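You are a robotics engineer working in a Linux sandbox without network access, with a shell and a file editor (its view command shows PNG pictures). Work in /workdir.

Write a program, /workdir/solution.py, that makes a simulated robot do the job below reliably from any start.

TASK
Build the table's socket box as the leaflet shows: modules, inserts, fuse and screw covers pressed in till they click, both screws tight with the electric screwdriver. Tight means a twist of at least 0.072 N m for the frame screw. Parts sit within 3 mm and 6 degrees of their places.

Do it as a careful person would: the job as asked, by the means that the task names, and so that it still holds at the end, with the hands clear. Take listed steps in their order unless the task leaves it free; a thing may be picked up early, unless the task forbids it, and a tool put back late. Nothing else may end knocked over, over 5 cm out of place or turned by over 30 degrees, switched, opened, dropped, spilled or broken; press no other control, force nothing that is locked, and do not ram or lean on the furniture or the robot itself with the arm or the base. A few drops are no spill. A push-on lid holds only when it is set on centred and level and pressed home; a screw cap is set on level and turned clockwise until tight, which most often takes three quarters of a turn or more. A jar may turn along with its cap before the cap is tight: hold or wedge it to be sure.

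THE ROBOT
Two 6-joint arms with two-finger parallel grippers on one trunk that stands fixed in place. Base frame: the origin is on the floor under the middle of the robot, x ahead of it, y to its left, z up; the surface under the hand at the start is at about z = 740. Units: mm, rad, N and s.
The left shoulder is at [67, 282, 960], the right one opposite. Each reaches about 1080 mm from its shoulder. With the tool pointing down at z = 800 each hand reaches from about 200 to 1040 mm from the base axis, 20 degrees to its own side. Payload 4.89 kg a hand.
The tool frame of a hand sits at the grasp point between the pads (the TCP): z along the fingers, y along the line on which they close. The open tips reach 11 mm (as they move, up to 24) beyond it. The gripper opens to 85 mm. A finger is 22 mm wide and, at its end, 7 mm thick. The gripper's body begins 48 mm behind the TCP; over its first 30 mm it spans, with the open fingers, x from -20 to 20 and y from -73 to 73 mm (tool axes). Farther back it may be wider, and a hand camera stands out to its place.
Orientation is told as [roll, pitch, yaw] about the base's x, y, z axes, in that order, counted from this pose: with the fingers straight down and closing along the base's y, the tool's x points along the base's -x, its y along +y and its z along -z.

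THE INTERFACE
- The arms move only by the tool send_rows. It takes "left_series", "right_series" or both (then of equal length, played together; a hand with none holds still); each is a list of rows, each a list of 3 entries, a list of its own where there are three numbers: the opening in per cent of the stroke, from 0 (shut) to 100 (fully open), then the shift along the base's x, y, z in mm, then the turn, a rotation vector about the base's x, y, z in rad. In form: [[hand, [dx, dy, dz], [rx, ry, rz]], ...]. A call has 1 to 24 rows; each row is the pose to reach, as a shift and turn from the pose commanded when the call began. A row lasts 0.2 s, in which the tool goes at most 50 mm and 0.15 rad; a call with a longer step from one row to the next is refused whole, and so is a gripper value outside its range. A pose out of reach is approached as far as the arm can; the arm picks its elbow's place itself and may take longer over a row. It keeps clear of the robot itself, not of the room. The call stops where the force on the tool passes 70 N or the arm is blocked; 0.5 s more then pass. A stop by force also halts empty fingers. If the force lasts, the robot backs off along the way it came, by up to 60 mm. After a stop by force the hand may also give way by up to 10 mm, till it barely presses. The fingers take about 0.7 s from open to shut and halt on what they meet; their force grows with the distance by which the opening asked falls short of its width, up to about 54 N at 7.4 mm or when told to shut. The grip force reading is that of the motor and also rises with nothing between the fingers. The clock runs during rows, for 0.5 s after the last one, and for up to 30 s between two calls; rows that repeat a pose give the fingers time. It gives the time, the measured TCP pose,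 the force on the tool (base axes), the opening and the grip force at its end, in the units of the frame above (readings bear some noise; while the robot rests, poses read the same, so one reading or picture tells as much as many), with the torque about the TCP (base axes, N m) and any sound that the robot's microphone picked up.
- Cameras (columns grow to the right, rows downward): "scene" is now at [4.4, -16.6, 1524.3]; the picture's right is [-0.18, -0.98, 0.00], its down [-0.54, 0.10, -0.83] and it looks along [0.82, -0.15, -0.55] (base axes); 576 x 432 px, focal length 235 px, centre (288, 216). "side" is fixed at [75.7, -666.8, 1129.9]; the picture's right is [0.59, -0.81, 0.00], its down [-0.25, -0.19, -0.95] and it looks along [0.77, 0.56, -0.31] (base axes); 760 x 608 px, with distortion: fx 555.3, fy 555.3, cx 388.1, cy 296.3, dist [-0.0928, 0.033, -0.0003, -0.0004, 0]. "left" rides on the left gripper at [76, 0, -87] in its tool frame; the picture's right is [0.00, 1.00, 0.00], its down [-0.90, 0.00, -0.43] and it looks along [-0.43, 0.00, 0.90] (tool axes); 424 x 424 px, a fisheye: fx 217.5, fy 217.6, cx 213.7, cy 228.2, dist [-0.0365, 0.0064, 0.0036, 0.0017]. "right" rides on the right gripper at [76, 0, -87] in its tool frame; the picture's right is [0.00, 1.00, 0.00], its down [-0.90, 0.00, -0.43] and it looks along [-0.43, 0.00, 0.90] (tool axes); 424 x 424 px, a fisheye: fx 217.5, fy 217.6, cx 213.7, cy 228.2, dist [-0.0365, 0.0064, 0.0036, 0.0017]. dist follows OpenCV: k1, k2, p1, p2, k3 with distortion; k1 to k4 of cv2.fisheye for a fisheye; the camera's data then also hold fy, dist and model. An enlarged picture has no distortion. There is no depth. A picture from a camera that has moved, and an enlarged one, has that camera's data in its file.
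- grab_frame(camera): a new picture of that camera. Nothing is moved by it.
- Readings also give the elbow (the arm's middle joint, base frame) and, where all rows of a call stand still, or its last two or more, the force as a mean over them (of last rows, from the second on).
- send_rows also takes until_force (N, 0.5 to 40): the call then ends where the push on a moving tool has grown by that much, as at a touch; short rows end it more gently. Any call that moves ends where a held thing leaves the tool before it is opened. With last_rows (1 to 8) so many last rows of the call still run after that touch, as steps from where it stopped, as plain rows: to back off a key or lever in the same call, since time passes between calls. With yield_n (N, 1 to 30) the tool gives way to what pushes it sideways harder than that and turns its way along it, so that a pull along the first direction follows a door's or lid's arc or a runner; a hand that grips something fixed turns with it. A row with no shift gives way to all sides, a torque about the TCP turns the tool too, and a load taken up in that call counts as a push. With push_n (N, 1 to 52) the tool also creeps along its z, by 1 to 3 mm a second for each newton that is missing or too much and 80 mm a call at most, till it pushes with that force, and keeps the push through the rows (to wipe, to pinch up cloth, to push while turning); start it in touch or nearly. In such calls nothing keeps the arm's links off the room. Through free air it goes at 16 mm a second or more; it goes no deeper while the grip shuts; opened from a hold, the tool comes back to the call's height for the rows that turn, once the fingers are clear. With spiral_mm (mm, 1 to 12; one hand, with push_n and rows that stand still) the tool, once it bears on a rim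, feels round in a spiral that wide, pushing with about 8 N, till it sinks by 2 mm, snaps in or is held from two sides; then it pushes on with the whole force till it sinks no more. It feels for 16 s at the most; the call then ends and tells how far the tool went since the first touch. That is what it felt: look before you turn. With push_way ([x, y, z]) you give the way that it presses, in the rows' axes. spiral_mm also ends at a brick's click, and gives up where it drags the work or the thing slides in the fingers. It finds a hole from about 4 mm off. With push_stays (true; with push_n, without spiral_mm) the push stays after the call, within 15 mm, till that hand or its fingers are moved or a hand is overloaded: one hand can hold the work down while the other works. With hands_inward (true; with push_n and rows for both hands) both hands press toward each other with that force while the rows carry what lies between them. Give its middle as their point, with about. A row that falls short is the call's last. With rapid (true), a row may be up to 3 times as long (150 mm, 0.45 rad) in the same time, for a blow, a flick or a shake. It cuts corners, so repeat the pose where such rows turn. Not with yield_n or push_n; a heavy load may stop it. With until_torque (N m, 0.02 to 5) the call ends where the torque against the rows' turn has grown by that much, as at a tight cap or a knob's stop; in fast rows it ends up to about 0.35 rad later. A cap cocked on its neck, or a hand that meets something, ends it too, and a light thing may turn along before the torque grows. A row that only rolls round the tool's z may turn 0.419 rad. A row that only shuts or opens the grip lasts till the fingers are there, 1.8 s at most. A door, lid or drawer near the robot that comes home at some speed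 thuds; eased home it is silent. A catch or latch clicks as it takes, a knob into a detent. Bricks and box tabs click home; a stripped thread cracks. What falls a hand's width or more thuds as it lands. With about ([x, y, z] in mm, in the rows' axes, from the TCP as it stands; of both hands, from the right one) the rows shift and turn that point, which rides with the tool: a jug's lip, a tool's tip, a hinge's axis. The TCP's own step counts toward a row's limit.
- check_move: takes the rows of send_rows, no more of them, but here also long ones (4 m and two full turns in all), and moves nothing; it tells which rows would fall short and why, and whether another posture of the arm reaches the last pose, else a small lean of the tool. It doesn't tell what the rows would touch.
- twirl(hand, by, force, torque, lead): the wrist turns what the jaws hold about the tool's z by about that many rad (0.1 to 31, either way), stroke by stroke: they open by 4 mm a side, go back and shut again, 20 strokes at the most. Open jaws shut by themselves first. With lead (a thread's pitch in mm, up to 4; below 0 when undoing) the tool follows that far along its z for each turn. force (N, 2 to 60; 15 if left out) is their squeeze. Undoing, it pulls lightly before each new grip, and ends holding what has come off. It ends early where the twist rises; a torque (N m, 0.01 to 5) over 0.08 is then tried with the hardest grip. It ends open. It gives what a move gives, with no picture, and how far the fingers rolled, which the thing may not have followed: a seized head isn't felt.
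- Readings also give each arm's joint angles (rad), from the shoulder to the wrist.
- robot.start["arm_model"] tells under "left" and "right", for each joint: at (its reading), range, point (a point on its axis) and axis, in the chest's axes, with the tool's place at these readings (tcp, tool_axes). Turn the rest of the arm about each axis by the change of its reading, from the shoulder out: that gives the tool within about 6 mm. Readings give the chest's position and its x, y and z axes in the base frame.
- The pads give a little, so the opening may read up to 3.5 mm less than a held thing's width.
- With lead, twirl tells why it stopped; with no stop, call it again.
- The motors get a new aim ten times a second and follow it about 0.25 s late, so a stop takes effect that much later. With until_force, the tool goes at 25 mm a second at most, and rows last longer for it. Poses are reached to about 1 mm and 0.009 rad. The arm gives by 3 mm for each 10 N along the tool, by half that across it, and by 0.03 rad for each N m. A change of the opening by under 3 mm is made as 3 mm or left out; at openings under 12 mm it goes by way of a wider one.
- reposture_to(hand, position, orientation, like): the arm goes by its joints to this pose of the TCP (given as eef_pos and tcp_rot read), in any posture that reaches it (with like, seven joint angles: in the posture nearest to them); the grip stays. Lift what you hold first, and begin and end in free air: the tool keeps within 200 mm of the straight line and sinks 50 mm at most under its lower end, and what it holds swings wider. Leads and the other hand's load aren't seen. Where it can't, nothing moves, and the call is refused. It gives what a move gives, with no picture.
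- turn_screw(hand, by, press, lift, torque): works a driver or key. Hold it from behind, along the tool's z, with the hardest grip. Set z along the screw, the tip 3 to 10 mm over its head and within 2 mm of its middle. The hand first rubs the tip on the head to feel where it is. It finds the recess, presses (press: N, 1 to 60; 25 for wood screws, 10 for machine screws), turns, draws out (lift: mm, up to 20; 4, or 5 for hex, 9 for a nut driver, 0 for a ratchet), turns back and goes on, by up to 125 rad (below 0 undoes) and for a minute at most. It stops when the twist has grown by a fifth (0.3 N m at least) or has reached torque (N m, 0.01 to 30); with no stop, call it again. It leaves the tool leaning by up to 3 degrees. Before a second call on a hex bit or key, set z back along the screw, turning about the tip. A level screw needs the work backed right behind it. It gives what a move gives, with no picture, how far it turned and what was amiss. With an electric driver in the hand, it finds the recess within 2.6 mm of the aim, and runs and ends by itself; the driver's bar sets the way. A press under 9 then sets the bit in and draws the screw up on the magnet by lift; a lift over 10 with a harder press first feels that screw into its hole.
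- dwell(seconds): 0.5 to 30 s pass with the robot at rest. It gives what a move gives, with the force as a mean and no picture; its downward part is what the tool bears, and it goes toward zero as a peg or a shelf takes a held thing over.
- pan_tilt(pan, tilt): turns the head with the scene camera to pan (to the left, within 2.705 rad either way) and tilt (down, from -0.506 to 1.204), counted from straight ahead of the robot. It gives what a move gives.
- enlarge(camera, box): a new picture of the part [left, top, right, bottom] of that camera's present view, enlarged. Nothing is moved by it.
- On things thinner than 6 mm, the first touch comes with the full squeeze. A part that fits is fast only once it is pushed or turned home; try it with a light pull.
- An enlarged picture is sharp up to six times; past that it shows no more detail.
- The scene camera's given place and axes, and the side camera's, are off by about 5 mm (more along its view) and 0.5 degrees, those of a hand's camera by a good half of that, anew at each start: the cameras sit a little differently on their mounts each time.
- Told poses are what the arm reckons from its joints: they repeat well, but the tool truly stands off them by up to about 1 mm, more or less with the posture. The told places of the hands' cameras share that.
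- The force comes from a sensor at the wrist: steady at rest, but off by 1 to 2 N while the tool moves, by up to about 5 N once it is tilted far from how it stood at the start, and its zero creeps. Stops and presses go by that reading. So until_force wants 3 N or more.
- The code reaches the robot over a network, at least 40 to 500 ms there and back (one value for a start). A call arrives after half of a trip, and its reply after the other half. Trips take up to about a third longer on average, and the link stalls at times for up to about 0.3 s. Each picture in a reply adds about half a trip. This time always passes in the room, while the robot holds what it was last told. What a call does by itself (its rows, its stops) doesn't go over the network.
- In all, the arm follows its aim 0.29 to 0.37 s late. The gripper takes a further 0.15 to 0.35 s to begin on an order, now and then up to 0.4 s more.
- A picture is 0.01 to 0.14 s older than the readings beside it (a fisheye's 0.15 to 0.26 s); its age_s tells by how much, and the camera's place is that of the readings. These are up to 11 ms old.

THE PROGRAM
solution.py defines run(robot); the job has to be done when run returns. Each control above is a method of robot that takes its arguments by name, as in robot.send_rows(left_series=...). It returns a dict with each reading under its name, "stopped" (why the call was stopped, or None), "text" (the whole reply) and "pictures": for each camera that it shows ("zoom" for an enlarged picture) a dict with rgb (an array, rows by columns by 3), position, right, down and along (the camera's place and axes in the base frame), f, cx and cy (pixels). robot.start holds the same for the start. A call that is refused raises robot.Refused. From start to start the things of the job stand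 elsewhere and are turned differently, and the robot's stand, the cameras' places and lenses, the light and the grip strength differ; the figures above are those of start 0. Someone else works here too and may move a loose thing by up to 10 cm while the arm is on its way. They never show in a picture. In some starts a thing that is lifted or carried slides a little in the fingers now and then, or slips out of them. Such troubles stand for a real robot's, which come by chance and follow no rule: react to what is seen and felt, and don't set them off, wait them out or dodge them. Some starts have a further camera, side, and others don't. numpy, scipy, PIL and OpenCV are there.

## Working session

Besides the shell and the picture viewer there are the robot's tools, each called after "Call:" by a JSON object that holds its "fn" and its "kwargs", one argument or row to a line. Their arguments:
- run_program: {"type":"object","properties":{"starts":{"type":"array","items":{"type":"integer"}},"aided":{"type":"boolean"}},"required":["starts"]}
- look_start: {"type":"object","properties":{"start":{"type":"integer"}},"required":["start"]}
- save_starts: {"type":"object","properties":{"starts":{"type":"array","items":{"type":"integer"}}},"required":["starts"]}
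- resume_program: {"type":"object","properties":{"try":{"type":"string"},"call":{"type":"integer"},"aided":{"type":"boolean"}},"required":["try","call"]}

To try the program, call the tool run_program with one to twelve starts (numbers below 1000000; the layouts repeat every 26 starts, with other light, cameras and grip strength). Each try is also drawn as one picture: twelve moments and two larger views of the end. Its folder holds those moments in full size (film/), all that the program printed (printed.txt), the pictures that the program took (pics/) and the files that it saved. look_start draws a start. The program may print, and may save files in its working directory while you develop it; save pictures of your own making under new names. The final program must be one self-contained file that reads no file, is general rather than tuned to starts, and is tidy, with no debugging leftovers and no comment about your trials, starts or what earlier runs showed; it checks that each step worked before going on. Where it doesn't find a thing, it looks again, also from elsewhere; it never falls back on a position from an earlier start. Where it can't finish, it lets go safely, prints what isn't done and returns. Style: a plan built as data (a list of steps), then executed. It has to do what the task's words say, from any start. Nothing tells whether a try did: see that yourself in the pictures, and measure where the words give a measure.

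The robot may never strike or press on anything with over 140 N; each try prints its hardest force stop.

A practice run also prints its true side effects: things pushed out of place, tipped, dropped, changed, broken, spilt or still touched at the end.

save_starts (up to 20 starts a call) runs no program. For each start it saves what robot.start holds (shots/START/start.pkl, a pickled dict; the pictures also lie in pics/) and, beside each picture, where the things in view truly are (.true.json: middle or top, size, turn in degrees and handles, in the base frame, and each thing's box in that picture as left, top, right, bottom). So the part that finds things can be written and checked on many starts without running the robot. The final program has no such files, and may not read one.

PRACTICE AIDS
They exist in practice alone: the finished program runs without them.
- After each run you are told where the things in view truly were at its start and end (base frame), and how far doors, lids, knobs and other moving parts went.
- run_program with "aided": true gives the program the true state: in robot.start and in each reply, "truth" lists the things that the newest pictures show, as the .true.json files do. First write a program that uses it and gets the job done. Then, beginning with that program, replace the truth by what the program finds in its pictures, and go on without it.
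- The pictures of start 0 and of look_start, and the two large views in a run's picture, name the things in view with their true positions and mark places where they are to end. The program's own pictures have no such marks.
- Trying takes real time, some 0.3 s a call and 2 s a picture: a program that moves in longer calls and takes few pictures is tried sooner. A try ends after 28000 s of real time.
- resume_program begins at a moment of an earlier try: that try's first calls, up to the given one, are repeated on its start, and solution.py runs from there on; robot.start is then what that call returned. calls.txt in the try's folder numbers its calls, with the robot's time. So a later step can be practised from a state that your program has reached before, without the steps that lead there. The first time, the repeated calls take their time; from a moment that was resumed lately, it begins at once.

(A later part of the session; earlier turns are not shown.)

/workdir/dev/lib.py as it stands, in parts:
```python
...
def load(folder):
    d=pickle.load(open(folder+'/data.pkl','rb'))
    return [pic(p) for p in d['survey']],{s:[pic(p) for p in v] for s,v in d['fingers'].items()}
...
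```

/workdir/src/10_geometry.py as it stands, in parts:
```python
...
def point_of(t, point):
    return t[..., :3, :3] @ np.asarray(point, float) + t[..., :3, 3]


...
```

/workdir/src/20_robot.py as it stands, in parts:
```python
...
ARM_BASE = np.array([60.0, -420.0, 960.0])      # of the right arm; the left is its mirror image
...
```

```bash
cd /workdir && cat src/55_bench.py src/60_grasp.py
```

```text
# ----------------------------------------------------------------------------
# The bench: what is known about the things, and how to go and look at them
# ----------------------------------------------------------------------------

THINGS = ["leaflet", "stand", "driver", "housing", "frame", "block", "switch", "mains 1", "mains 2",
          "charger", "grey carrier", "beige carrier", "inlet", "grommet", "fuse", "blue insert",
          "yellow insert", "purple insert", "green insert", "cover 1", "cover 2", "screw 1", "screw 2"]
DRIVER_SEAT = pose([0, 0, 82.5 - BIT])
LOOKING_DISTANCE = 165.0
SEEN = 0.5      # the least score of a thing that is where it is thought to be


class Thing:
    """One thing on the table. Once it sits in another, or in a hand, it goes where that one goes."""

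    def __init__(self, name):
        self.name, self.kind = name, KINDS[name.rstrip(" 12")]
        self.base, self.seat = None, None

    @property
    def place(self):
        return self.seat if self.base is None else self.base.place @ self.seat

    def put(self, place, base=None):
        self.base, self.seat = base, place if base is None else inverse(base.place) @ place

    def is_on(self, other):
        return self is other or isinstance(self.base, Thing) and self.base.is_on(other)


class Bench:
    def __init__(self, robot):
        self.arms = {side: Arm(robot, side) for side in SIDES}
        self.things = {name: Thing(name) for name in THINGS}
        self.top = None

    def __getitem__(self, name):
        return self.things[name]

    def boxes(self, *without):
        """The bulk of all known things but these, and what sits on them."""
        known = [thing for thing in self.things.values()
                 if thing.seat is not None and not any(map(thing.is_on, without))]
        return sum((thing.kind.shape.boxes.moved(thing.place) for thing in known), Boxes())

    def whole(self, thing):
        """The thing's shape together with all that sits on it."""
        shape = Shape(thing.kind.shape.spacing).add(thing.kind.shape, pose())
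        for other in self.things.values():
            if other.base is thing:
                shape.add(self.whole(other), other.seat)
        return shape

    def travel(self, arm, goal):
        """Takes the hand to the goal through free air; the other arm keeps out of the way."""
        for other in self.arms.values():
            if other is not arm:
                self.park(other)
        self._go(arm, goal)

    def park(self, arm):
        self._go(arm, pose([460, -450 * SIDES[arm.side], 1050], DOWN))

    def _go(self, arm, goal):
        distance, angle = gap(goal, arm.aim)
        if distance < 1 and angle < 0.01:
            return
        balls, boxes = hand_balls(round(arm.opening)), self.boxes(arm.held)
        if arm.held:
            load = apply(arm.held.seat, self.whole(arm.held).boxes.points())
            balls = np.vstack([balls, np.pad(load, ((0, 0), (0, 1)))])
        rows = route(arm.side, arm.aim, goal, balls, boxes, 0 if arm.held else 90)
        if rows is None:
            raise Trouble(f"the {arm.side} arm finds no free way")
        if not arm.send(rows):
            raise Trouble(f"the {arm.side} arm did not get through ({arm.stopped})")
        if gap(arm.tool, goal)[0] > 2.5:
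            arm.reach(goal)

    def _overview(self, offset):
        """Pictures of the whole table from above; the cameras are set up on the way."""
        pictures = []
        for side, arm in self.arms.items():
            stations = [(770, 0.0, 715, y) for y in (520, 312, 104)] + [(900, 0.25, 955, y) for y in (104, 312, 520)]
            taken, ready = [], arm.table is not None
            arm.grip(STROKE)
            for x, lean, target, y in stations:
                y = offset - y * SIDES[side]
                self.travel(arm, pose([x - abs(offset) / 2, y, 1035], turn(-lean * Y) @ DOWN))
                ready = ready or calibrate(arm)
                taken.append(arm.photo(np.array([target, y, TABLE + 10]), 165))
            arm.table = np.median([picture.rgb[120:300:4, 120:300:4] for picture in taken], (0, 1, 2)) + 3
            for picture in taken:
                picture.table, picture.place = arm.table, arm.camera(picture.tool)
            pictures += taken
        return pictures

    def survey(self, offset=0.0):
        """Finds every loose thing: first where it was, else anywhere on the table."""
        pictures = self._overview(offset)
        self.top = TopView(pictures, Boxes())
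        loose = [thing for thing in self.things.values() if thing.base is None]
        for thing in loose:
            if thing.seat is not None:
                place, score = locate_in(pictures, self.boxes(thing), self.whole(thing), thing.place,
                                         min(thing.kind.swing(thing.place), 0.1))
                thing.put(place if score > SEEN else None)
        for thing in loose:
            if thing.name == "driver" and thing.seat is None:
                stand = self["stand"]
                stand.put(stand.place @ stand.kind.alike()[int(stand.place[1, 0] > 0)])
                thing.put(stand.place @ DRIVER_SEAT, stand)
            elif thing.seat is None:
                place, score = TopView(pictures, self.boxes()).find(thing.kind, self.whole(thing))
                note(f"found {thing.name} {score:.2f}") if score < 0.6 else None
                thing.put(place if score > SEEN else None)

    def viewpoint(self, thing, points, directions, used=()):
        """An arm, its pose and one of the points to see the thing at, as nearly as can be from its direction."""
        boxes, others, best = self.boxes(), self.boxes(thing), (np.inf, None)
        for (side, arm), angle in itertools.product(self.arms.items(), (0.4, 0.15)):
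            sight = np.array([-math.sin(angle), 0, math.cos(angle)])
            for point, direction in zip(points, directions):
                eyes = point - LOOKING_DISTANCE * leanings() @ sight
                tools = pose(eyes - leanings() @ arm.mount[:3, 3], leanings())
                costs = (np.arccos((unit(eyes - point) @ direction).clip(-1, 1)) + 0.1 * (arm.aim[0, 3] < 500)
                         + 0.03 * np.abs(Posture(side, tools).roll - Posture(side, arm.aim).roll)
                         + 0.1 * np.arccos(-tools[:, 2, 2].clip(-1, 1))
                         + sum(1.0 * (np.linalg.norm(eyes - eye, axis=1) < 70) for eye in used))
                order = [k for k in np.argsort(costs) if costs[k] < best[0]]
                free = clearance(side, tools[order], hand_balls(STROKE), boxes) > 12
                corners = point + 6 * np.array([X, -X, Y, -Y])
                for k in itertools.compress(order, free):
                    if not others.near([point, eyes[k]], 6).hide(corners, eyes[k]).any():
                        best = costs[k], (arm, tools[k], point)
                        break
        if best[1] is None:
            raise Trouble(f"there is no place to see the {thing.name} from")
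        return best[1]

    def inspect(self, thing):
        """Takes a close look at a loose thing: just where it lies, and which way round."""
        if thing.seat is None:
            raise Trouble(f"the {thing.name} is not in sight")
        kind, shape, used = thing.kind, self.whole(thing), []
        for _ in range(3):
            tells = [(point_of(thing.place, point), unit(thing.place[:3, :3] @ normal + Z))
                     for point, normal, _ in kind.shape.tells[:2] if thing.place[2, :3] @ normal > -0.5]
            tells = tells or [(point_of(thing.place, shape.middle), Z)]
            arm, tool, point = self.viewpoint(thing, *zip(*tells), used)
            self.travel(arm, tool)
            if shape.size < 100:
                point = point_of(thing.place, shape.middle)
            view = View(arm.photo(point, shape.size / 2 + 10), self.boxes(thing))
            used.append(view.picture.eye)
            place, score = locate(shape, thing.place, [view], 6, kind.swing(thing.place))
            note(f"  #{shot(f'inspect {thing.name} {score:.2f}', view, shape, thing.place, place)} inspect {thing.name} {score:.2f} {(place - thing.place)[:3, 3].round(1)}", 1 + (score > 0.6))
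            if score < SEEN:
                continue
            if not kind.shape.tells:
                return thing.put(place)
            twins = [place, locate(shape, place @ pose(axes=kind.twin), [view], 2, 0.02)[0]]
            votes = [np.mean(view.tells(kind.shape, twin) or 0.5) for twin in twins]
            note(f"inspect {thing.name} {score:.2f} {np.round(votes, 2)}") if abs(votes[0] - votes[1]) < 0.7 else None
            thing.put(twins[np.argmax(votes)])
            if abs(votes[0] - votes[1]) > 0.4:
                return
        raise Trouble(f"the {thing.name} is not where it was")

    def confirm(self, thing, picture, reach=5.0):
        """Corrects the place of a thing that stands on the table by this picture, if it shows there."""
        shape, view = self.whole(thing), View(picture, self.boxes(thing))
        if len(view.outline(shape, thing.place)[0]) < 25:
            return
        place, score = locate(shape, thing.place, [view], reach, min(thing.kind.swing(thing.place), 0.1))
        if score < 0.7:
            wider = locate(shape, thing.place, [view], 20, min(thing.kind.swing(thing.place), 0.3))
            place, score = wider if wider[1] > score + 0.1 else (place, score)
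        note(f"  #{shot(f'confirm {thing.name} {score:.2f}', view, shape, thing.place, place)} confirm {thing.name} {score:.2f} {(place - thing.place)[:3, 3].round(1)}", 1 + (score > 0.6))
        if score < SEEN:
            raise Trouble(f"the {thing.name} is not where it was")
        thing.put(place, thing.base)


# ----------------------------------------------------------------------------
# Choosing grasps. A part that can't be taken straight to its place is set down
# on the way, turned over or within the other arm's reach, and is taken anew
# ----------------------------------------------------------------------------

SPARE = 8.0         # how much wider than a part the fingers open to take it or to let it go
NIP = 2.7           # how far down the fingers reach on an insert that is to go all the way in with them
REGRASP_COST, FITTING_CARE = 1.2, 2.0


@dataclass
class Grasps:
    """Many grasps of one part: the tool's poses in the part's frame, the widths, and how poor each is."""
    tools: np.ndarray
    widths: np.ndarray
    costs: np.ndarray

    def __getitem__(self, which):
        return Grasps(self.tools[which], self.widths[which], self.costs[which])

    def __add__(self, other):
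        return Grasps(*map(np.concatenate, zip(astuple(self), astuple(other))))


@lru_cache(None)
def grasp_balls(width):
    return np.vstack([hand_balls(width + SPARE), hand_balls(width)[:28]])


@lru_cache(None)
def grasps_of(kind):
    rows = []
    for hold in kind.holds:
        face = np.array(list(itertools.product(*(np.arange(a, b + 0.5) for a, b in zip(hold.low, hold.high)))))
        middle, square = face.mean(0), np.cross(hold.closing, X if hold.closing[1] else Y)
        for sign, angle in itertools.product((1, -1), np.radians(np.arange(0, 360, 15))):
            axes = tool_axes(sign * hold.closing, turn(angle * hold.closing) @ square)
            across, _, along = ((face - middle) @ axes).T
            tips = along.min() + np.arange(1, 36, 0.5)
            for aside in (0, -3.5, 3.5, -7, 7):
                beyond = np.hypot(np.maximum(np.abs(across - aside) - 7, 0), np.maximum(along - tips[:, None] + 4, 0))
                shares = (beyond < 3.6).sum(1) / hold.area
                for share in (share for share in (0.65, 0.82, 1.0) if share <= shares.max()):
                    reach = tips[np.argmax(shares >= share)] - tip_length(hold.width)
                    rows.append((pose(middle + axes @ (aside, 0, reach), axes), hold.width,
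                                 hold.cost + 2 * (1 - share) ** 2 + 0.01 * abs(aside)))
    grasps = Grasps(*map(np.array, zip(*rows)))
    room = [(kind.shape.boxes.distance(apply(tool, balls[:, :3])) - balls[:, 3]).min()
            for tool, balls in zip(grasps.tools, (hand_balls(width + SPARE) for width in grasps.widths))]
    return grasps[np.array(room) > 1.5]


def nips_of(kind):
    """Grasps from straight above, by the top edge alone."""
    rows = [(pose((0, 0, kind.top - NIP + tip_length(hold.width)), tool_axes(sign * hold.closing, -Z)), hold.width, 0.0)
            for hold in kind.holds if not hold.closing[2] for sign in (1, -1)]
    return Grasps(*map(np.array, zip(*rows)))


def pose_costs(side, tools, balls, boxes, care=1.0):
    """How awkward each tool pose is: leaning, far off, near other things; infinite if it won't do."""
    costs, lean = np.full(tools.shape[:-2], np.inf), np.arccos(-tools[..., 2, 2].clip(-1, 1))
    fair = (lean < 1.1) & (np.abs(tools[..., 2, 1]) < 0.2)
    fair[fair] = Posture(side, shifted(tools[fair], 35 * Z)).ok
    room = clearance(side, tools[fair], balls, boxes.grown(1.0))
    posture = Posture(side, tools[fair])
    glance = np.maximum(0.75 - tools[fair][:, 2, :3] @ (0.6, 0, -0.8), 0)
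    costs[fair] = np.where(room > 0.4, care * (0.5 * lean[fair] ** 2 + 2 * glance ** 2) + 0.6 / (room.clip(0, 15) + 1)
                           + 0.3 * (np.maximum(posture.stretch - 770, 0) / 38) ** 2
                           + 0.02 * np.abs(posture.roll) + 2 * np.abs(tools[fair][:, 2, 1]), np.inf)
    return costs


def grasp_costs(side, places, grasps, boxes, care=1.0):
    """The cost of each grasp (last index) on a part at each of the places."""
    costs = np.empty(places.shape[:-2] + grasps.widths.shape)
    for width in np.unique(grasps.widths):
        which = grasps.widths == width
        tools = places[..., None, :, :] @ grasps.tools[which]
        costs[..., which] = pose_costs(side, tools, grasp_balls(width), boxes, care)
    return costs


@dataclass
class Move:
    """One arm takes a part from the source to the target, which is its goal or a stop on the way."""
    side: str
    grasp: Grasps
    source: np.ndarray
    target: np.ndarray
    arrives: bool
    cost: float


def free_places(bench, thing, rests, yaws):
    """Where the thing can stand on the table, clear of all else; and how much room it has there."""
    top, kind = bench.top, thing.kind
    cells = np.stack(np.meshgrid(*map(np.arange, top.CELLS), indexing="ij"), -1)
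    ground = np.dstack([top.ORIGIN + top.CELL * cells, np.full(top.CELLS, TABLE + 5)])
    room = np.minimum(bench.boxes(thing).distance(ground),
                      cv2.distanceTransform(top.on_table, cv2.DIST_L2, 3) * top.CELL)
    spots = ground[55:205:8, 160:600:8].reshape(-1, 3)
    way = thing.place[:3, np.abs(thing.place[2, :2]).argmin()]
    places = np.array([pose(spots + (kind.height(rest) - 5) * Z, turn((math.atan2(way[1], way[0]) + yaw) * Z) @ rest)
                       for rest in rests for yaw in yaws])
    under = (apply(places, kind.shape.boxes.corners().reshape(-1, 3) if kind.shape.size < 100
                   else kind.shape.boxes.points(40))[..., :2] - top.ORIGIN) / top.CELL
    return places, look_up(room[None], 0, under[..., ::-1]).min(-1)


def stops_on_the_way(bench, thing):
    """Poses in which the part may be set down: the roomiest in each square of the table."""
    places, room = free_places(bench, thing, thing.kind.rests, np.arange(12) * math.tau / 12)
    squares = (places[0, :, :2, 3] // (90, 110)) @ (100, 1)
    stops = []
    for square, (turned, free) in itertools.product(set(squares), zip(places, room)):
        free = np.where(squares == square, free, 0)
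        stops += [turned[free.argmax()]] if free.max() > 12 else []
    return np.reshape(stops, (-1, 4, 4))


def nearest_stop(bench, arm):
    """Where the arm can set down what it holds, with little effort."""
    thing = arm.held
    stops = (stops_on_the_way(bench, thing)[:, None] @ thing.kind.alike()).reshape(-1, 4, 4)
    tools = stops @ inverse(thing.seat)
    costs = (pose_costs(arm.side, shifted(tools, 3 * Z), grasp_balls(round(arm.opening)), bench.boxes(thing))
             + np.linalg.norm(tools[:, :3, 3] - arm.tool[:3, 3], axis=1) / 1000)
    if not np.isfinite(costs.min(initial=np.inf)):
        raise Trouble(f"there is no place to set the {thing.name} down")
    return stops[costs.argmin()]


def best_of_each(costs, grasps):
    """The best grasp from each direction."""
    order = [k for k in np.argsort(costs) if np.isfinite(costs[k])]
    _, first = np.unique(grasps.tools[order, :3, :3].round(2).reshape(-1, 9) + 0.0, axis=0, return_index=True)
    return np.array(order, int)[first]


def plan_move(bench, thing, goal, last=None):
    """The first of the moves that bring the thing to its goal, in one of the `last` grasps if these are given."""
    kind, boxes, grasps = thing.kind, bench.boxes(thing), grasps_of(thing.kind)
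    unfit = np.zeros(len(grasps.costs))
    if last:
        grasps, unfit = grasps + last, np.append(unfit + np.inf, np.zeros(len(last.costs)))
    sources, goals = thing.place @ kind.alike(), goal @ kind.alike()
    taking = np.array([grasp_costs(side, sources, grasps, boxes) + grasps.costs for side in SIDES])
    giving = np.array([grasp_costs(side, goals, grasps, boxes, FITTING_CARE) + grasps.costs + unfit for side in SIDES])
    direct = giving.min(1)
    onward = direct.copy()      # for each arm and grasp, the cost from having the part in hand to the end
    if (taking.min(1) + direct).min() > REGRASP_COST + 0.5:
        stops = stops_on_the_way(bench, thing)
        bare = np.array([pose([650, -400, TABLE + kind.height(rest)], rest) for rest in kind.rests])
        handy = (grasp_costs("right", bare, grasps, Boxes()) + grasps.costs).clip(0, 9).sum(0)
        few = np.unique(np.concatenate([best_of_each(costs, grasps) for costs in (
            np.where(handy < 9 * len(bare), handy, np.inf), taking.min((0, 1)), direct.min(0))]))
        halting = np.array([grasp_costs(side, stops, grasps[few], boxes) + grasps.costs[few] for side in SIDES])
        detour = sum(np.linalg.norm(stops[:, :3, 3] - end[:3, 3], axis=1) for end in (thing.place, goal)) / 3000
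        for _ in range(3 if len(stops) else 0):
            from_stop = (halting + onward[:, None, few]).min((0, 2)) + detour + REGRASP_COST
            by_stop = halting + from_stop[:, None]
            onward[:, few] = np.minimum(direct[:, few], by_stop.min(1))
    total = taking.min(1) + onward
    if not np.isfinite(total.min()):
        raise Trouble(f"there is no way to take the {thing.name} to its place")
    arm, k = np.unravel_index(total.argmin(), total.shape)
    arrives = onward[arm, k] == direct[arm, k]
    target = goals[giving[arm, :, k].argmin()] if arrives else stops[by_stop[arm, :, few.searchsorted(k)].argmin()]
    return Move(list(SIDES)[arm], grasps[k], sources[taking[arm, :, k].argmin()], target, arrives, total.min())
```

```bash
cd /workdir && cat src/70_skills.py src/80_plan.py dev/e10.py dev/r2.py dev/res.sh dev/mk.sh dev/sim.py dev/d.py
```

```text
# ----------------------------------------------------------------------------
# Skills: taking parts, setting them down, putting them in and pressing them home
# ----------------------------------------------------------------------------

HOVER = 6.0     # how high a part waits over its place while the camera lines it up


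def highest(boxes):
    return boxes.corners()[..., 2].max()


def balls_floor(tool, balls):
    """The height of the hand's lowest point."""
    return (apply(tool, balls[:, :3])[:, 2] - balls[:, 3]).min()


def take(bench, thing, move):
    """Takes the thing in the planned grasp and lifts it a little."""
    arm, grasp, shape = bench.arms[move.side], move.grasp, thing.kind.shape
    thing.put(move.source, thing.base)
    tool = thing.place @ grasp.tools
    hover = highest(bench.whole(thing).boxes.moved(thing.place)) + HOVER - balls_floor(tool, grasp_balls(grasp.widths))
    arm.grip(grasp.widths + SPARE)
    bench.travel(arm, shifted(tool, hover * Z))
    middle = point_of(thing.place, shape.middle) if shape.size < 100 else point_of(tool, (0, 0, 20))
    bench.confirm(thing, arm.photo(middle, shape.size / 2 + 8))
    tool = thing.place @ grasp.tools
    arm.reach(shifted(tool, hover * Z))
    floor = balls_floor(tool, hand_balls(grasp.widths + SPARE)) - TABLE
    if hover < HOVER + NIP + 0.5 and floor > 5:     # for so slight a hold, a touch of the top tells the height
        arm.grip(0)
        if not arm.feel(HOVER + 3, 0.8, 3):
            raise Trouble(f"the fingers don't meet the {thing.name}")
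        error = balls_floor(arm.tool, hand_balls(0)) - highest(shape.boxes.moved(thing.place))
        note(f"  top touch {error:.2f}")
        thing.put(shifted(thing.place, error * Z))
        tool = shifted(tool, error * Z)
        arm.reach(shifted(tool, hover * Z))
        arm.grip(grasp.widths + SPARE)
    touched = arm.feel(hover + (floor + 3) * (floor < 5))
    short = arm.tool[2, 3] - tool[2, 3]
    note(f"  take: touched {touched} short {short:.1f} floor {floor:.1f} force {arm.force.round(0)}", 2)
    if floor < 5 and touched and abs(short + floor) < 3:        # so near the table, its touch tells the height best
        thing.put(shifted(thing.place, (short + floor) * Z))
        arm.rise(floor)
    elif touched or floor < 5:
        raise Trouble(f"the fingers did not get down to the {thing.name}")
    width = arm.grip(0)
    note(f"  take: width {width:.1f} force {arm.force.round(0)} seat {(inverse(arm.tool) @ thing.place - inverse(grasp.tools))[:3, 3].round(1)}", 2)
    if abs(width - grasp.widths) > 2.5:
        arm.grip(grasp.widths + SPARE)
        raise Trouble(f"the fingers missed the {thing.name}")
    thing.base, thing.seat, arm.held = arm, inverse(grasp.tools), thing
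    arm.rise(10, 5)


def see_held(bench, arm, picture):
    """Finds how the held thing sits between the fingers, in which it may have slid."""
    thing = arm.held
    shape, view, before = bench.whole(thing), View(picture, bench.boxes(thing)), thing.place
    place, support = locate_held(shape, before, view)
    note(f"  #{shot(f'held {thing.name} {support:.2f}', view, shape, before, place)} held {support:.2f} {((place - before)[:3, 3] @ picture.tool[:3, :3]).round(1)} {np.degrees(turn_vector(place[:3, :3] @ before[:3, :3].T) @ picture.tool[:3, 1]):.1f} {true_of(arm, thing, place)}", 1 + (support > 0.6 and gap(place, before)[0] < 1.5))
    if support < 0.35:
        raise Trouble(f"the {thing.name} does not show between the fingers")
    thing.put(place, arm)


def let_go(bench, arm, base=None):
    thing, balls = arm.held, grasp_balls(round(arm.opening))
    thing.put(thing.place, base)
    arm.held = None
    arm.grip(arm.opening + SPARE)
    arm.rise(highest(bench.whole(thing).boxes.moved(thing.place)) + HOVER - balls_floor(arm.tool, balls))


def set_down(bench, arm, target):
    """Stands the held thing on the table."""
    thing, over, shape = arm.held, shifted(target, 10 * Z), arm.held.kind.shape
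    bench.travel(arm, over @ inverse(thing.seat))
    with suppress(Trouble):
        see_held(bench, arm, arm.photo(point_of(thing.place, shape.middle), shape.size / 2 + 10))
    arm.reach(over @ inverse(thing.seat), 5)
    touched = arm.feel(20, 1.2)
    note(f"  set down {touched} {thing.place[2, 3] - target[2, 3]:.1f}", 2)
    if not touched:
        raise Trouble(f"the {thing.name} did not come down on the table")
    let_go(bench, arm)
    thing.put(shifted(thing.place, (target[2, 3] - thing.place[2, 3]) * Z))


def empty_hand(bench, arm):
    """Lifts the hand out of a trouble, and sets down what it still holds."""
    thing = arm.held
    if thing and arm.grip(0) < min(hold.width for hold in thing.kind.holds) - 2.5:
        arm.held = None
        thing.put(None)
    with suppress(Trouble):
        arm.rise(30 if arm.tool[2, 3] < TABLE + 150 else 0)
    if arm.held:
        set_down(bench, arm, nearest_stop(bench, arm))


def fetch(bench, thing, goal, last=None):
    """Gets the thing into a hand that can bring it to the goal; gives that arm and the goal for it."""
    for _ in range(5):
        bench.inspect(thing)
        move = plan_move(bench, thing, goal, last)
        note(f"{thing.name}: {describe(move)}")
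        arm = bench.arms[move.side]
        take(bench, thing, move)
        if move.arrives:
            return arm, move.target
        set_down(bench, arm, move.target)
    raise Trouble(f"the {thing.name} can't be brought to its place")


def line_up(bench, arm, base, seat):
    """Holds the thing at this seat on the base, by what the camera shows of both."""
    thing, root = arm.held, base.base or base
    bench.travel(arm, base.place @ seat @ inverse(thing.seat))
    for _ in range(4):
        foot = thing.place[:3, 3] - thing.kind.height(UPRIGHT) * Z
        picture = arm.photo(foot, thing.kind.shape.size / 2 + 22)
        see_held(bench, arm, picture)
        bench.confirm(root, picture, 3.0)
        if base is not root:
            sights = [(View(picture, bench.boxes(base)), bench.whole(base))]
            place, support = fit(sights, base.place, firmness(Z, 0.3, 0.01, 0.05, 0.002), (5, 3, 2))
            note(f"  base {support:.2f} {(place - base.place)[:3, 3].round(1)}", 2)
            base.put(place, root)
        distance, angle = gap(base.place @ seat, thing.place)
        note(f"  line up {(base.place @ seat - thing.place)[:3, 3].round(2)} {angle:.3f}", 2)
        arm.reach(base.place @ seat @ inverse(thing.seat))
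        if distance < 1.5 and angle < 0.02:
            return


def put_in(bench, thing, base, seat):
    """Puts the thing into its place on the base, as far as it goes lightly."""
    kind = thing.kind
    goal = shifted(base.place @ seat, (kind.sink - kind.guided) * Z)
    arm, target = fetch(bench, thing, goal)
    line_up(bench, arm, base, shifted(seat @ inverse(goal) @ target, (kind.sink + HOVER) * Z))

    def sunk():
        return kind.sink - (inverse(base.place @ seat) @ thing.place)[2, 3]

    depths = np.arange(1, kind.sink - sunk() + 2, 0.5)
    room = clearance(arm.side, shifted(arm.tool, -depths[:, None] * Z), grasp_balls(round(arm.opening)), bench.boxes(thing))
    deepest = sunk() + depths[np.argmax(np.append(room, 0) < 1) - 1]
    arm.sounds.clear()
    touched = arm.feel(deepest - sunk())
    note(f"  in: touched {touched} sunk {sunk():.1f} of {deepest:.1f} force {arm.force.round(0)} {arm.sounds}")
    for options in ({}, {"spiral_mm": 3}):
        if sunk() < 0.6 * kind.guided:
            before = arm.tool
            arm.push(8, **options)
            note(f"  push {options}: sunk {sunk():.1f} moved {(arm.tool - before)[:3, 3].round(1)} {(arm.stopped or '')[30:60]} {arm.sounds}")
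    if sunk() < 0.6 * kind.guided:
        raise Trouble(f"the {thing.name} does not go in")
    root, standing = base.base or base, shifted(seat, (kind.sink - sunk()) * Z)
    root.put(shifted(root.place, (thing.place - base.place @ standing)[:3, 3] * (1, 1, 0)))
    let_go(bench, arm, base)
    thing.seat = standing


def press(bench, thing, seat):
    """Presses the thing home with the finger tips."""
    kind = thing.kind
    opening, standing, thing.seat = kind.pressing, thing.seat, seat
    balls, top = hand_balls(opening), point_of(thing.place, (0, 0, kind.top))
    axes = thing.place[:3, :3] @ leanings()
    tips = balls[:28, :3] @ axes.swapaxes(1, 2)
    low = tips[..., 2] < tips[..., 2].min(1, keepdims=True) + 0.5
    touch = (tips * low[..., None]).sum(1) / low.sum(1)[:, None] - 1.5 * Z
    tools = pose(top - touch, axes)
    square = np.abs(leanings()[:, :2, 1]).max(1) > 0.99
    costs = {side: pose_costs(side, shifted(tools, 2.5 * Z), balls, bench.boxes(), 2) + np.where(square, 0, np.inf)
             + 0.1 * (arm.aim[0, 3] < 500) + 0.05 * np.abs(Posture(side, tools).roll - Posture(side, arm.aim).roll)
             for side, arm in bench.arms.items()}
    side = min(costs, key=lambda side: costs[side].min())
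    thing.seat = standing
    if not np.isfinite(costs[side].min()):
        raise Trouble(f"no finger gets to the {thing.name}")
    arm, tool = bench.arms[side], tools[costs[side].argmin()]
    over = highest(kind.shape.boxes.moved(thing.place)) + HOVER - top[2]
    arm.grip(opening)
    bench.travel(arm, shifted(tool, over * Z))
    thing.seat = seat
    arm.feel(over + 8)
    first = arm.tool[2, 3] - tool[2, 3]
    arm.sounds.clear()
    for force in (20, 30, 40, 52):
        arm.push(force)
        if arm.sounds:
            break
    note(f"  press {side} lean {np.degrees(np.arccos(-tool[2, 2])):.0f}: first {first:.1f}, at {force} N {arm.tool[2, 3] - tool[2, 3]:.1f} {arm.force.round(0)} {arm.sounds}")
    arm.reach(shifted(tool, over * Z))


def fit_in(bench, thing, base, seat):
    if thing.base is not base:
        put_in(bench, thing, base, seat)
    if thing.kind.top:
        press(bench, thing, seat)
    thing.seat = seat


# ----------------------------------------------------------------------------
# The plan
# ----------------------------------------------------------------------------

@dataclass
class Step:
    """One step of the job: a skill, the thing that it works on, and where on which other thing that belongs."""
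    skill: callable
    thing: str
    base: str = None
    seat: np.ndarray = None

    def __str__(self):
        return f"{self.skill.__name__.replace('_', ' ')} the {self.thing}"

    def perform(self, bench):
        self.skill(bench, bench[self.thing], *([bench[self.base], self.seat] if self.base else []))


PLAN = [
    Step(Bench.inspect, "housing"),
    Step(fit_in, "inlet", "housing", pose((-SLOT_X, 0, 7), turn(math.pi * Z))),
    Step(fit_in, "grommet", "housing", pose((SLOT_X, 0, 7))),
    Step(fit_in, "switch", "housing", pose((BAYS[0], 0, 10))),
    Step(fit_in, "mains 1", "housing", pose((BAYS[1], 0, 10))),
    Step(fit_in, "mains 2", "housing", pose((BAYS[2], 0, 10))),
    Step(fit_in, "charger", "housing", pose((BAYS[3], 0, 10))),
    Step(fit_in, "grey carrier", "housing", pose((BAYS[4], 0, 10))),
    Step(fit_in, "beige carrier", "housing", pose((BAYS[5], 0, 10))),
    Step(fit_in, "fuse", "switch", pose((FUSE_X, 0, 14))),
    Step(fit_in, "blue insert", "grey carrier", pose((-POCKET_X, 0, 12))),
    Step(fit_in, "yellow insert", "grey carrier", pose((POCKET_X, 0, 12))),
    Step(fit_in, "purple insert", "beige carrier", pose((-POCKET_X, 0, 12))),
    Step(fit_in, "green insert", "beige carrier", pose((POCKET_X, 0, 12))),
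    Step(fit_in, "frame", "housing", pose((0, 0, 25.5))),
    Step(fit_in, "screw 1", "frame", pose((-SCREW_X, 0, -0.3))),
    Step(fit_in, "screw 2", "frame", pose((SCREW_X, 0, -0.3))),
    Step(fit_in, "cover 1", "frame", pose((-SCREW_X, 0, 10.5))),
    Step(fit_in, "cover 2", "frame", pose((SCREW_X, 0, 10.5))),
]
OFFSETS = (0, 0, 60, -60, 30, -30)     # from how far aside the table is looked over, at each attempt


def carry_out(bench, step):
    """Does the step; after a trouble, with emptied hands and a new look at the table, it tries again."""
    for attempt, offset in enumerate(OFFSETS):
        try:
            if attempt or bench.top is None:
                for arm in bench.arms.values():
                    empty_hand(bench, arm)
                bench.survey(offset)
            step.perform(bench)
            return True
        except Trouble as trouble:
            print(f"{step}: {trouble}")
    return False
VERBOSE=2
def run(robot):
    b=restore(robot,RUN,CK); c=b['beige carrier']; t=b['purple insert']; b.inspect(c); print('carrier yaw',np.degrees(np.arctan2(c.place[1,0],c.place[0,0])))
    seat=pose((-POCKET_X,0,12)); goal=shifted(c.place@seat,5*Z)
    arm,target=fetch(b,t,goal,nips_of(t.kind)); checkpoint(b,'nipped')
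    axes=(inverse(goal)@target)[:3,:3]
    for x in (-1,1,-1,1):
        s=pose((x*POCKET_X,0,12),axes)
        line_up(b,arm,c,shifted(s,(23+HOVER)*Z)); over=arm.aim
        for k in range(2):
            a=arm.feel(HOVER+23-5 if k==0 else 0.1); z0=arm.tool[2,3]
            tt=arm.feel(8,0.6,3)
            print(x,a,tt,'z',arm.tool[2,3].round(2),'above seat',(t.place[2,3]-(c.place@s)[2,3]).round(2),arm.force.round(1),arm.sounds)
            arm.rise(4)
        arm.reach(over)
    checkpoint(b,'end')
VERBOSE=1
def run(robot):
    b=restore(robot,RUN,CK) if RUN else Bench(Counting(robot))
    for st in PLAN[:FROM]:
        if st.base and b[st.thing].base is b[st.base]: b[st.thing].seat=st.seat
    for k,st in list(enumerate(PLAN))[FROM:UPTO]:
        if b.top is not None: checkpoint(b,f'{k} {st}')
        if not carry_out(b,st): break
    checkpoint(b,'end')
# usage: res.sh file RUN CK [extra python]
cd /workdir; (echo; echo "RUN,CK='$2',$3"; echo "$4") > /tmp/res.py; sh dev/mk.sh $1 /tmp/res.py
cd /workdir; cat src/*.py "$@" > solution.py; python3 -c "import solution"
exec(open('/workdir/dev/lib.py').read())
class FakeArm:
    def __init__(s,side): s.side=side; s.held=None
def offline(s,redo=False):
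    b=Bench.__new__(Bench); b.things={n:Thing(n) for n in THINGS}; S=survey_of(s); b._overview=lambda o:S
    f=f'/workdir/dev/bench{s}.pkl'
    if redo or not os.path.exists(f):
        b.survey(); pickle.dump({n:t.place for n,t in b.things.items()},open(f,'wb'))
    b.top=TopView(S,Boxes())
    for n,P in pickle.load(open(f,'rb')).items(): b[n].put(P,b['stand'] if n=='driver' else None)
    T=[true_pose(t) for t in truths(s)]
    for n,Q in T:
        if n in('housing','fuse') or 'insert' in n:
            if (b[n].place[:3,:3]@Q[:3,:3].T)[0,0]<0: b[n].put(b[n].place@pose(axes=b[n].kind.twin))
    return b
if __name__=='__main__':
  for s in map(int,sys.argv[1:]):
    b=offline(s); out=[]; t0=time.time()
    for n,base,seat in [(st.thing,st.base,st.seat) for st in PLAN if st.base]:
        t=b[n]; k=t.kind; goal=shifted(b[base].place@seat,(k.sink-k.guided)*Z); txt=[]
        try:
            for i in range(4):
                m=plan_move(b,t,goal); txt.append(describe(m).split(' via')[0]); t.put(m.target)
                if m.arrives: break
        except Trouble as e: txt.append('NONE')
        t.base,t.seat=b[base],seat; out.append(n[:4]+': '+', '.join(txt))
    print(s,round(time.time()-t0),' | '.join(out),flush=True)
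import sys,glob,cv2,numpy as np,os
run=sorted(glob.glob('/workdir/runs/*'),key=os.path.getmtime)[-1] if sys.argv[1]=='-' else glob.glob(f'/workdir/runs/{sys.argv[1]}*')[-1]
fs=sorted(glob.glob(run+'/d*.jpg')); ids=[]
for a in sys.argv[2].split(','):
    ids+=list(range(int(a.split(':')[0]),int(a.split(':')[1])+1)) if ':' in a else [int(a)]
ims=[cv2.imread(fs[i]) for i in ids if i<len(fs)]; size=int(sys.argv[3]) if len(sys.argv)>3 else 400; cols=min(len(ims),1600//size)
M=np.zeros(((len(ims)+cols-1)//cols*size,cols*size,3),'u1')
for k,im in enumerate(ims): M[k//cols*size:(k//cols+1)*size,k%cols*size:(k%cols+1)*size]=cv2.resize(im,(size,size),interpolation=cv2.INTER_AREA)
cv2.imwrite('/workdir/pics/m.png',M)
```

```bash
cd /workdir && ls runs/025_start6 | head -40; ls runs/025_start6/film; cat runs/025_start6/printed.txt | tail -30; cat dev/lib.py
```

```text
calls.txt
ck351.pkl
ck380.pkl
ck422.pkl
ck456.pkl
ck475.pkl
ck555.pkl
d000.jpg
d000.pkl
d001.jpg
d001.pkl
d002.jpg
d002.pkl
d003.jpg
d003.pkl
d004.jpg
d004.pkl
d005.jpg
d005.pkl
d006.jpg
d006.pkl
d007.jpg
d007.pkl
d008.jpg
d008.pkl
d009.jpg
d009.pkl
d010.jpg
d010.pkl
d011.jpg
d011.pkl
d012.jpg
d012.pkl
d013.jpg
d013.pkl
d014.jpg
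d014.pkl
d015.jpg
d015.pkl
d016.jpg
00_691s.png
01_728s.png
02_767s.png
03_767s.png
04_812s.png
05_856s.png
06_905s.png
07_956s.png
08_1009s.png
09_1009s.png
10_1063s.png
11_1088s.png
purple insert: r w17 60>-30 c2.5
  in: touched False sunk 11.0 of 11.2 force [-1. -0. -0.] []
  press right lean 0: first -0.4, at 52 N -1.1 [-14.  -4.  52.] []
green insert: r w17 15>15 c4.5 via [638. -56.] z0
green insert: r w17 60>-30 c2.5
  in: touched True sunk 7.9 of 8.9 force [-1. -1. -0.] []
  press right lean 0: first -0.1, at 52 N -0.7 [-12.  -2.  51.] []
frame: r w5 0>0 c2.5 via [702. 104.] z1
frame: r w56 0>0 c0.7
  in: touched True sunk 2.4 of 13.0 force [-0.  0. -3.] []
  push {}: sunk 12.8 moved [  0.3   0.  -10.4]  []
  #18 inspect screw 1 0.52 [-0.9 -0.5 -0.2]
screw 1: l w9 51>-30 c2.4
  #19 confirm screw 1 0.59 [0.8 0.5 0.8]
  #20 held 0.56 [0.2 0.3 0.1] 0.0 true-est [ 0.7 -0.4  0.7] tilt 2/0
  in: touched False sunk 6.2 of 5.9 force [ 2.  0. -2.] []
screw 2: r w9 -6>-6 c3.9 via [ 878. -120.] z0
  #23 confirm screw 2 0.49 [-0.9 -1.3 -0.6]
fit in the screw 2: the screw 2 is not where it was
screw 2: r w9 9>9 c4.0 via [734.  -8.] z0
  #25 confirm screw 2 0.54 [-0.6 -0.6 -1.9]
  #26 held 0.57 [-0.2  0.2 -0.2] 0.0 
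  #27 inspect screw 2 0.50 [-0.4 -1.1 -0.1]
screw 2: l w9 -6>-6 c4.4 via [734.  -8.] z0
  #30 held 0.50 [-0.2  0.2 -0.2] -0.0 
  #31 inspect screw 2 0.49 [ 0.1 -0.  -0.1]
  #32 inspect screw 2 0.55 [ 0.6 -0.8 -3.6]
fit in the screw 2: there is no way to take the screw 2 to its place
import glob,pickle,sys,json,os,time
exec('\n'.join(open(f).read() for f in sorted(glob.glob('/workdir/src/*.py'))))
np.set_printoptions(suppress=True,precision=2,linewidth=170)
def pic(d): return Picture(d['rgb'],d['place'],d['f'],d['centre'],d['tool'],d['opening'])
def load(folder):
    d=pickle.load(open(folder+'/data.pkl','rb'))
    return [pic(p) for p in d['survey']],{s:[pic(p) for p in v] for s,v in d['fingers'].items()}
def sheet(ims,cols,out='/workdir/pics/m.png',size=None,rot=False,labels=None):
    ims=[np.ascontiguousarray(i[::-1,::-1] if rot else i) for i in ims]
    if size: ims=[cv2.resize(i,(size,int(size*i.shape[0]/i.shape[1])),interpolation=cv2.INTER_AREA if size<i.shape[1] else cv2.INTER_CUBIC) for i in ims]
    H=max(i.shape[0] for i in ims);W=max(i.shape[1] for i in ims)
    M=np.zeros(((len(ims)+cols-1)//cols*H,cols*W,3),np.uint8)
    for k,im in enumerate(ims):
        if labels: im=im.copy(); cv2.putText(im,str(labels[k]),(3,12),0,0.4,(255,255,0),1)
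        M[k//cols*H:k//cols*H+im.shape[0],k%cols*W:k%cols*W+im.shape[1]]=im
    cv2.imwrite(out,M[:,:,::-1])
def truths(s):
    T={}
    for f in glob.glob(f'/workdir/shots/{s}/pics/*.true.json'):
        for t in json.load(open(f))['things']: T[(t['name'],tuple(t['centre']))]=t
    return list(T.values())
def draw(view,shape,place,im=None,k=2,col=(255,255,0),gamma=1):
    if im is None: im=cv2.resize((255*(view.picture.rgb/255.)**gamma).astype('u1'),None,fx=k,fy=k,interpolation=cv2.INTER_CUBIC)
    pts,ac,w=view.outline(shape,place)
    for p,ww in zip(view.picture.project(pts),w):
        cv2.circle(im,tuple(np.round(((p+.5)*k-.5)*8).astype(int)),6,col if ww>0.5 else (0,255,255),-1,cv2.LINE_AA,3)
    return im
NAMES={'socket':'housing','power':'inlet','cable':'grommet','trim':'frame','switch':'switch','mains':'mains','charger':'charger','grey':'grey carrier','beige':'beige carrier','blue':'blue insert','yellow':'yellow insert','purple':'purple insert','green':'green insert','fuse':'fuse','frame':'screw','screw':'cover'}
def true_pose(t):
    name=NAMES[t['name'].split()[0]]; k=KINDS[name]; yaw=math.radians(t['yaw'])+(math.pi if t['tilt']>45 else 0)
    R=turn(yaw*Z)@k.rests[0]
    return name,pose([*t['centre'][:2],TABLE+k.height(k.rests[0])],R)
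def fix_of(p):
    q=Picture(p.rgb,inverse(p.tool)@p.place,p.f,p.centre,pose(),p.opening)
    v=View(q); v.blockers=Boxes(); S=[(v,finger_shape())]
    g=search(S,[pose()],grid([X,Y,Z],9,0.9),0.9)
    g,sup=fit(S,g,firmness(Z,3,0.004,3,0.004),expected=pose())
    return inverse(q.place)@inverse(g)@q.place,sup
def survey_of(s):
    f=f'/workdir/dev/survey{s}.pkl'
    if not os.path.exists(f):
        S,F=load(f'/workdir/runs/013_start{s}')
        for i,side in enumerate(SIDES):
            fix,sup=fix_of(F[side][0]); print(s,side,fix[:3,3],round(sup,2))
            for p in S[6*i:6*i+6]: p.place=p.place@fix
        pickle.dump([dict(rgb=p.rgb,place=p.place,f=p.f,centre=p.centre,tool=p.tool,opening=p.opening) for p in S],open(f,'wb'))
    S=[pic(d) for d in pickle.load(open(f,'rb'))]
    for i in (0,6):
        w=np.median(np.vstack([p.rgb[120:300:4,120:300:4].reshape(-1,3) for p in S[i:i+6]]),0)+3
        for p in S[i:i+6]: p.table=w
    return S
def closeups(folder):
    places,out=pickle.load(open(folder+'/data.pkl','rb'))
    return places,[(n,side,Picture(**d)) for n,side,d in out]
def kind_of(n): return KINDS[n.rstrip(' 12')]
def others_of(places,*names): return sum((kind_of(n).shape.boxes.moved(P) for n,P in places.items() if n not in names and P is not None),Boxes())
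def replay(run,n):
    d=pickle.load(open(glob.glob(f'/workdir/runs/{run}*')[-1]+f'/d{n:03d}.pkl','rb'))
    v=View(Picture(**d['picture'])); v.blockers=Boxes(*d['blockers']); s=Shape(1); s.edges,s.spots,s.colours,s.boxes=d['edges'].astype(float),d['spots'].astype(float),d['colours'],Boxes(*d['boxes'])
    return v,s,d['guess'],d['place'],d['label']
```

View /workdir/start0/pics/000_scene.png

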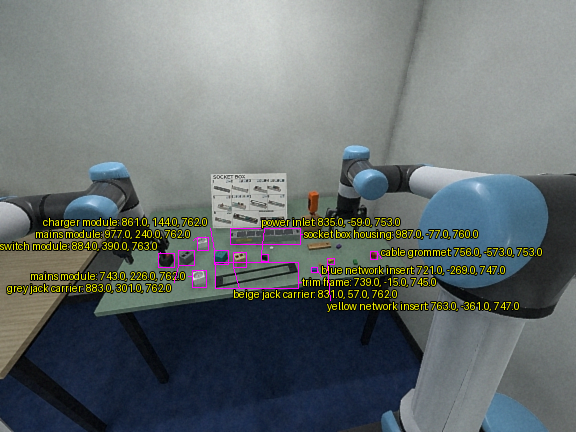

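```bash
cd /workdir && ls runs/025_start6/*.png runs/025_start6/pics | head; cat > dev/t21.py <<'EOF'
exec(open('/workdir/dev/lib.py').read())
for s in (0,1,3,6,9,10,14,15,16,17):
    P=pickle.load(open(f'/workdir/dev/bench{s}.pkl','rb'))
    def yaw(p): return round(math.degrees(math.atan2(p[1,0],p[0,0])))
    def r(p): return round(np.hypot(*(p[:2,3]-ARM_BASE[:2])))
    H=P['housing']
    ends=sorted([point_of(H,(x,0,0)) for x in (-155,155)],key=lambda p:p[1])
    print(s,'H',H[:2,3].round(0),yaw(H),'ends r',[round(np.hypot(*(e[:2]-ARM_BASE[:2]))) for e in ends],'stand',P['stand'][:2,3].round(0),yaw(P['stand']),r(P['stand']),'block',P['block'][:2,3].round(0),yaw(P['block']),r(P['block']),'leaf',P['leaflet'][:2,3].round(0),'screws',[(P[n][:2,3].round(0).tolist(),r(P[n])) for n in ('screw 1','screw 2')],'cov',[r(P[n]) for n in ('cover 1','cover 2')])
EOF
python3 dev/t21.py; python3 - <<'EOF'
import json,glob
for f in glob.glob('/workdir/shots/6/pics/*.true.json'):
    for t in json.load(open(f))['things']: print(f[-20:],{k:v for k,v in t.items() if k!='box'})
    break
EOF
```

```text
runs/025_start6/film.png

runs/025_start6/pics:
405_zoom.json
405_zoom.png
410_zoom.json
410_zoom.png
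418_zoom.json
418_zoom.png
435_zoom.json
0 H [987. -76.] 85 ends r [932, 1065] stand [1038. -340.] -77 981 block [ 874. -340.] -90 818 leaf [1103.   -1.] screws [([932.0, -550.0], 881), ([688.0, -448.0], 629)] cov [900, 877]
1 H [837. 114.] 107 ends r [908, 1002] stand [ 936. -194.] -75 905 block [ 824. -190.] 90 798 leaf [1041.   52.] screws [([653.0, -131.0], 660), ([849.0, -93.0], 854)] cov [687, 928]
3 H [864.  67.] -94 ends r [859, 1038] stand [ 941. -186.] -89 912 block [ 823. -190.] -90 797 leaf [1045.   58.] screws [([796.0, -307.0], 745), ([1029.0, 272.0], 1191)] cov [615, 793]
6 H [795.  58.] 86 ends r [794, 977] stand [ 921. -248.] -112 878 block [ 823. -239.] -90 785 leaf [1029.   64.] screws [([856.0, -69.0], 870), ([654.0, -110.0], 671)] cov [755, 796]
9 H [830. 100.] 90 ends r [852, 1024] stand [ 954. -217.] -66 917 block [ 823. -191.] -90 797 leaf [1038.  172.] screws [([776.0, 122.0], 898), ([624.0, -227.0], 596)] cov [723, 809]
10 H [867. -61.] -107 ends r [791, 992] stand [ 978. -364.] -76 919 block [ 823. -340.] -90 768 leaf [1061.  -75.] screws [([721.0, -354.0], 665), ([878.0, -283.0], 829)] cov [615, 629]
14 H [814. -22.] 91 ends r [796, 932] stand [ 951. -289.] -123 900 block [ 823. -289.] -90 774 leaf [1055.    1.] screws [([639.0, -119.0], 653), ([907.0, -651.0], 878)] cov [784, 794]
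15 H [811.  66.] -89 ends r [822, 986] stand [ 960. -274.] -65 912 block [ 824. -240.] -90 785 leaf [1001.  117.] screws [([867.0, -464.0], 809), ([1168.0, -603.0], 1123)] cov [680, 961]
16 H [ 842. -102.] -87 ends r [808, 906] stand [ 938. -423.] -127 878 block [ 822. -390.] -90 763 leaf [1057. -154.] screws [([695.0, -454.0], 636), ([668.0, -490.0], 612)] cov [609, 710]
17 H [830. 100.] 90 ends r [852, 1024] stand [ 954. -178.] -84 927 block [ 823. -190.] -90 797 leaf [1048.  127.] screws [([848.0, -362.0], 790), ([997.0, 58.0], 1052)] cov [659, 690]
s/000_side.true.json {'name': 'socket box housing', 'centre': [796.0, 59.0, 760.0], 'size': [358.0, 56.0, 40.0], 'yaw': -94.0, 'tilt': 0, 'foot_top_z': [740.0, 780.0]}
s/000_side.true.json {'name': 'power inlet', 'centre': [922.0, -59.0, 753.0], 'size': [17.0, 30.0, 26.0], 'yaw': 177.0, 'tilt': 0, 'foot_top_z': [740.0, 766.0]}
s/000_side.true.json {'name': 'cable grommet', 'centre': [709.0, -197.0, 753.0], 'size': [17.0, 30.0, 26.0], 'yaw': -30.0, 'tilt': 0, 'foot_top_z': [740.0, 766.0]}
s/000_side.true.json {'name': 'trim frame', 'centre': [710.0, 50.0, 745.0], 'size': [358.0, 56.0, 11.0], 'yaw': -90.0, 'tilt': 0, 'foot_top_z': [740.0, 751.0]}
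s/000_side.true.json {'name': 'switch module', 'centre': [854.0, 348.0, 763.0], 'size': [45.0, 45.0, 47.0], 'yaw': -163.0, 'tilt': 0, 'foot_top_z': [740.0, 787.0]}
s/000_side.true.json {'name': 'mains module', 'centre': [669.0, 453.0, 762.0], 'size': [45.0, 45.0, 44.0], 'yaw': 22.0, 'tilt': 0, 'foot_top_z': [740.0, 784.0]}
s/000_side.true.json {'name': 'mains module', 'centre': [919.0, 504.0, 762.0], 'size': [45.0, 45.0, 44.0], 'yaw': -17.0, 'tilt': 0, 'foot_top_z': [740.0, 784.0]}
s/000_side.true.json {'name': 'charger module', 'centre': [888.0, 236.0, 762.0], 'size': [45.0, 45.0, 44.0], 'yaw': 167.0, 'tilt': 0, 'foot_top_z': [740.0, 784.0]}
s/000_side.true.json {'name': 'grey jack carrier', 'centre': [756.0, 309.0, 762.0], 'size': [45.0, 45.0, 44.0], 'yaw': 27.0, 'tilt': 0, 'foot_top_z': [740.0, 784.0]}
s/000_side.true.json {'name': 'beige jack carrier', 'centre': [751.0, 417.0, 762.0], 'size': [45.0, 45.0, 44.0], 'yaw': -163.0, 'tilt': 0, 'foot_top_z': [740.0, 784.0]}
s/000_side.true.json {'name': 'blue network insert', 'centre': [657.0, -360.0, 747.0], 'size': [15.0, 17.0, 26.0], 'yaw': 164.0, 'tilt': 90, 'foot_top_z': [740.0, 755.0]}
s/000_side.true.json {'name': 'yellow network insert', 'centre': [653.0, 29.0, 747.0], 'size': [15.0, 17.0, 26.0], 'yaw': 171.0, 'tilt': 90, 'foot_top_z': [740.0, 755.0]}
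s/000_side.true.json {'name': 'purple video insert', 'centre': [746.0, -362.0, 747.0], 'size': [15.0, 17.0, 26.0], 'yaw': 128.0, 'tilt': 90, 'foot_top_z': [740.0, 755.0]}
s/000_side.true.json {'name': 'green audio insert', 'centre': [909.0, -5.0, 747.0], 'size': [15.0, 17.0, 26.0], 'yaw': -148.0, 'tilt': 90, 'foot_top_z': [740.0, 755.0]}
s/000_side.true.json {'name': 'fuse carrier', 'centre': [729.0, -267.0, 746.0], 'size': [12.0, 12.0, 28.0], 'yaw': 6.0, 'tilt': 90, 'foot_top_z': [740.0, 752.0]}
s/000_side.true.json {'name': 'frame screw', 'centre': [655.0, -110.0, 744.0], 'size': [9.0, 9.0, 20.0], 'yaw': -58.0, 'tilt': 80, 'foot_top_z': [737.0, 750.0]}
```

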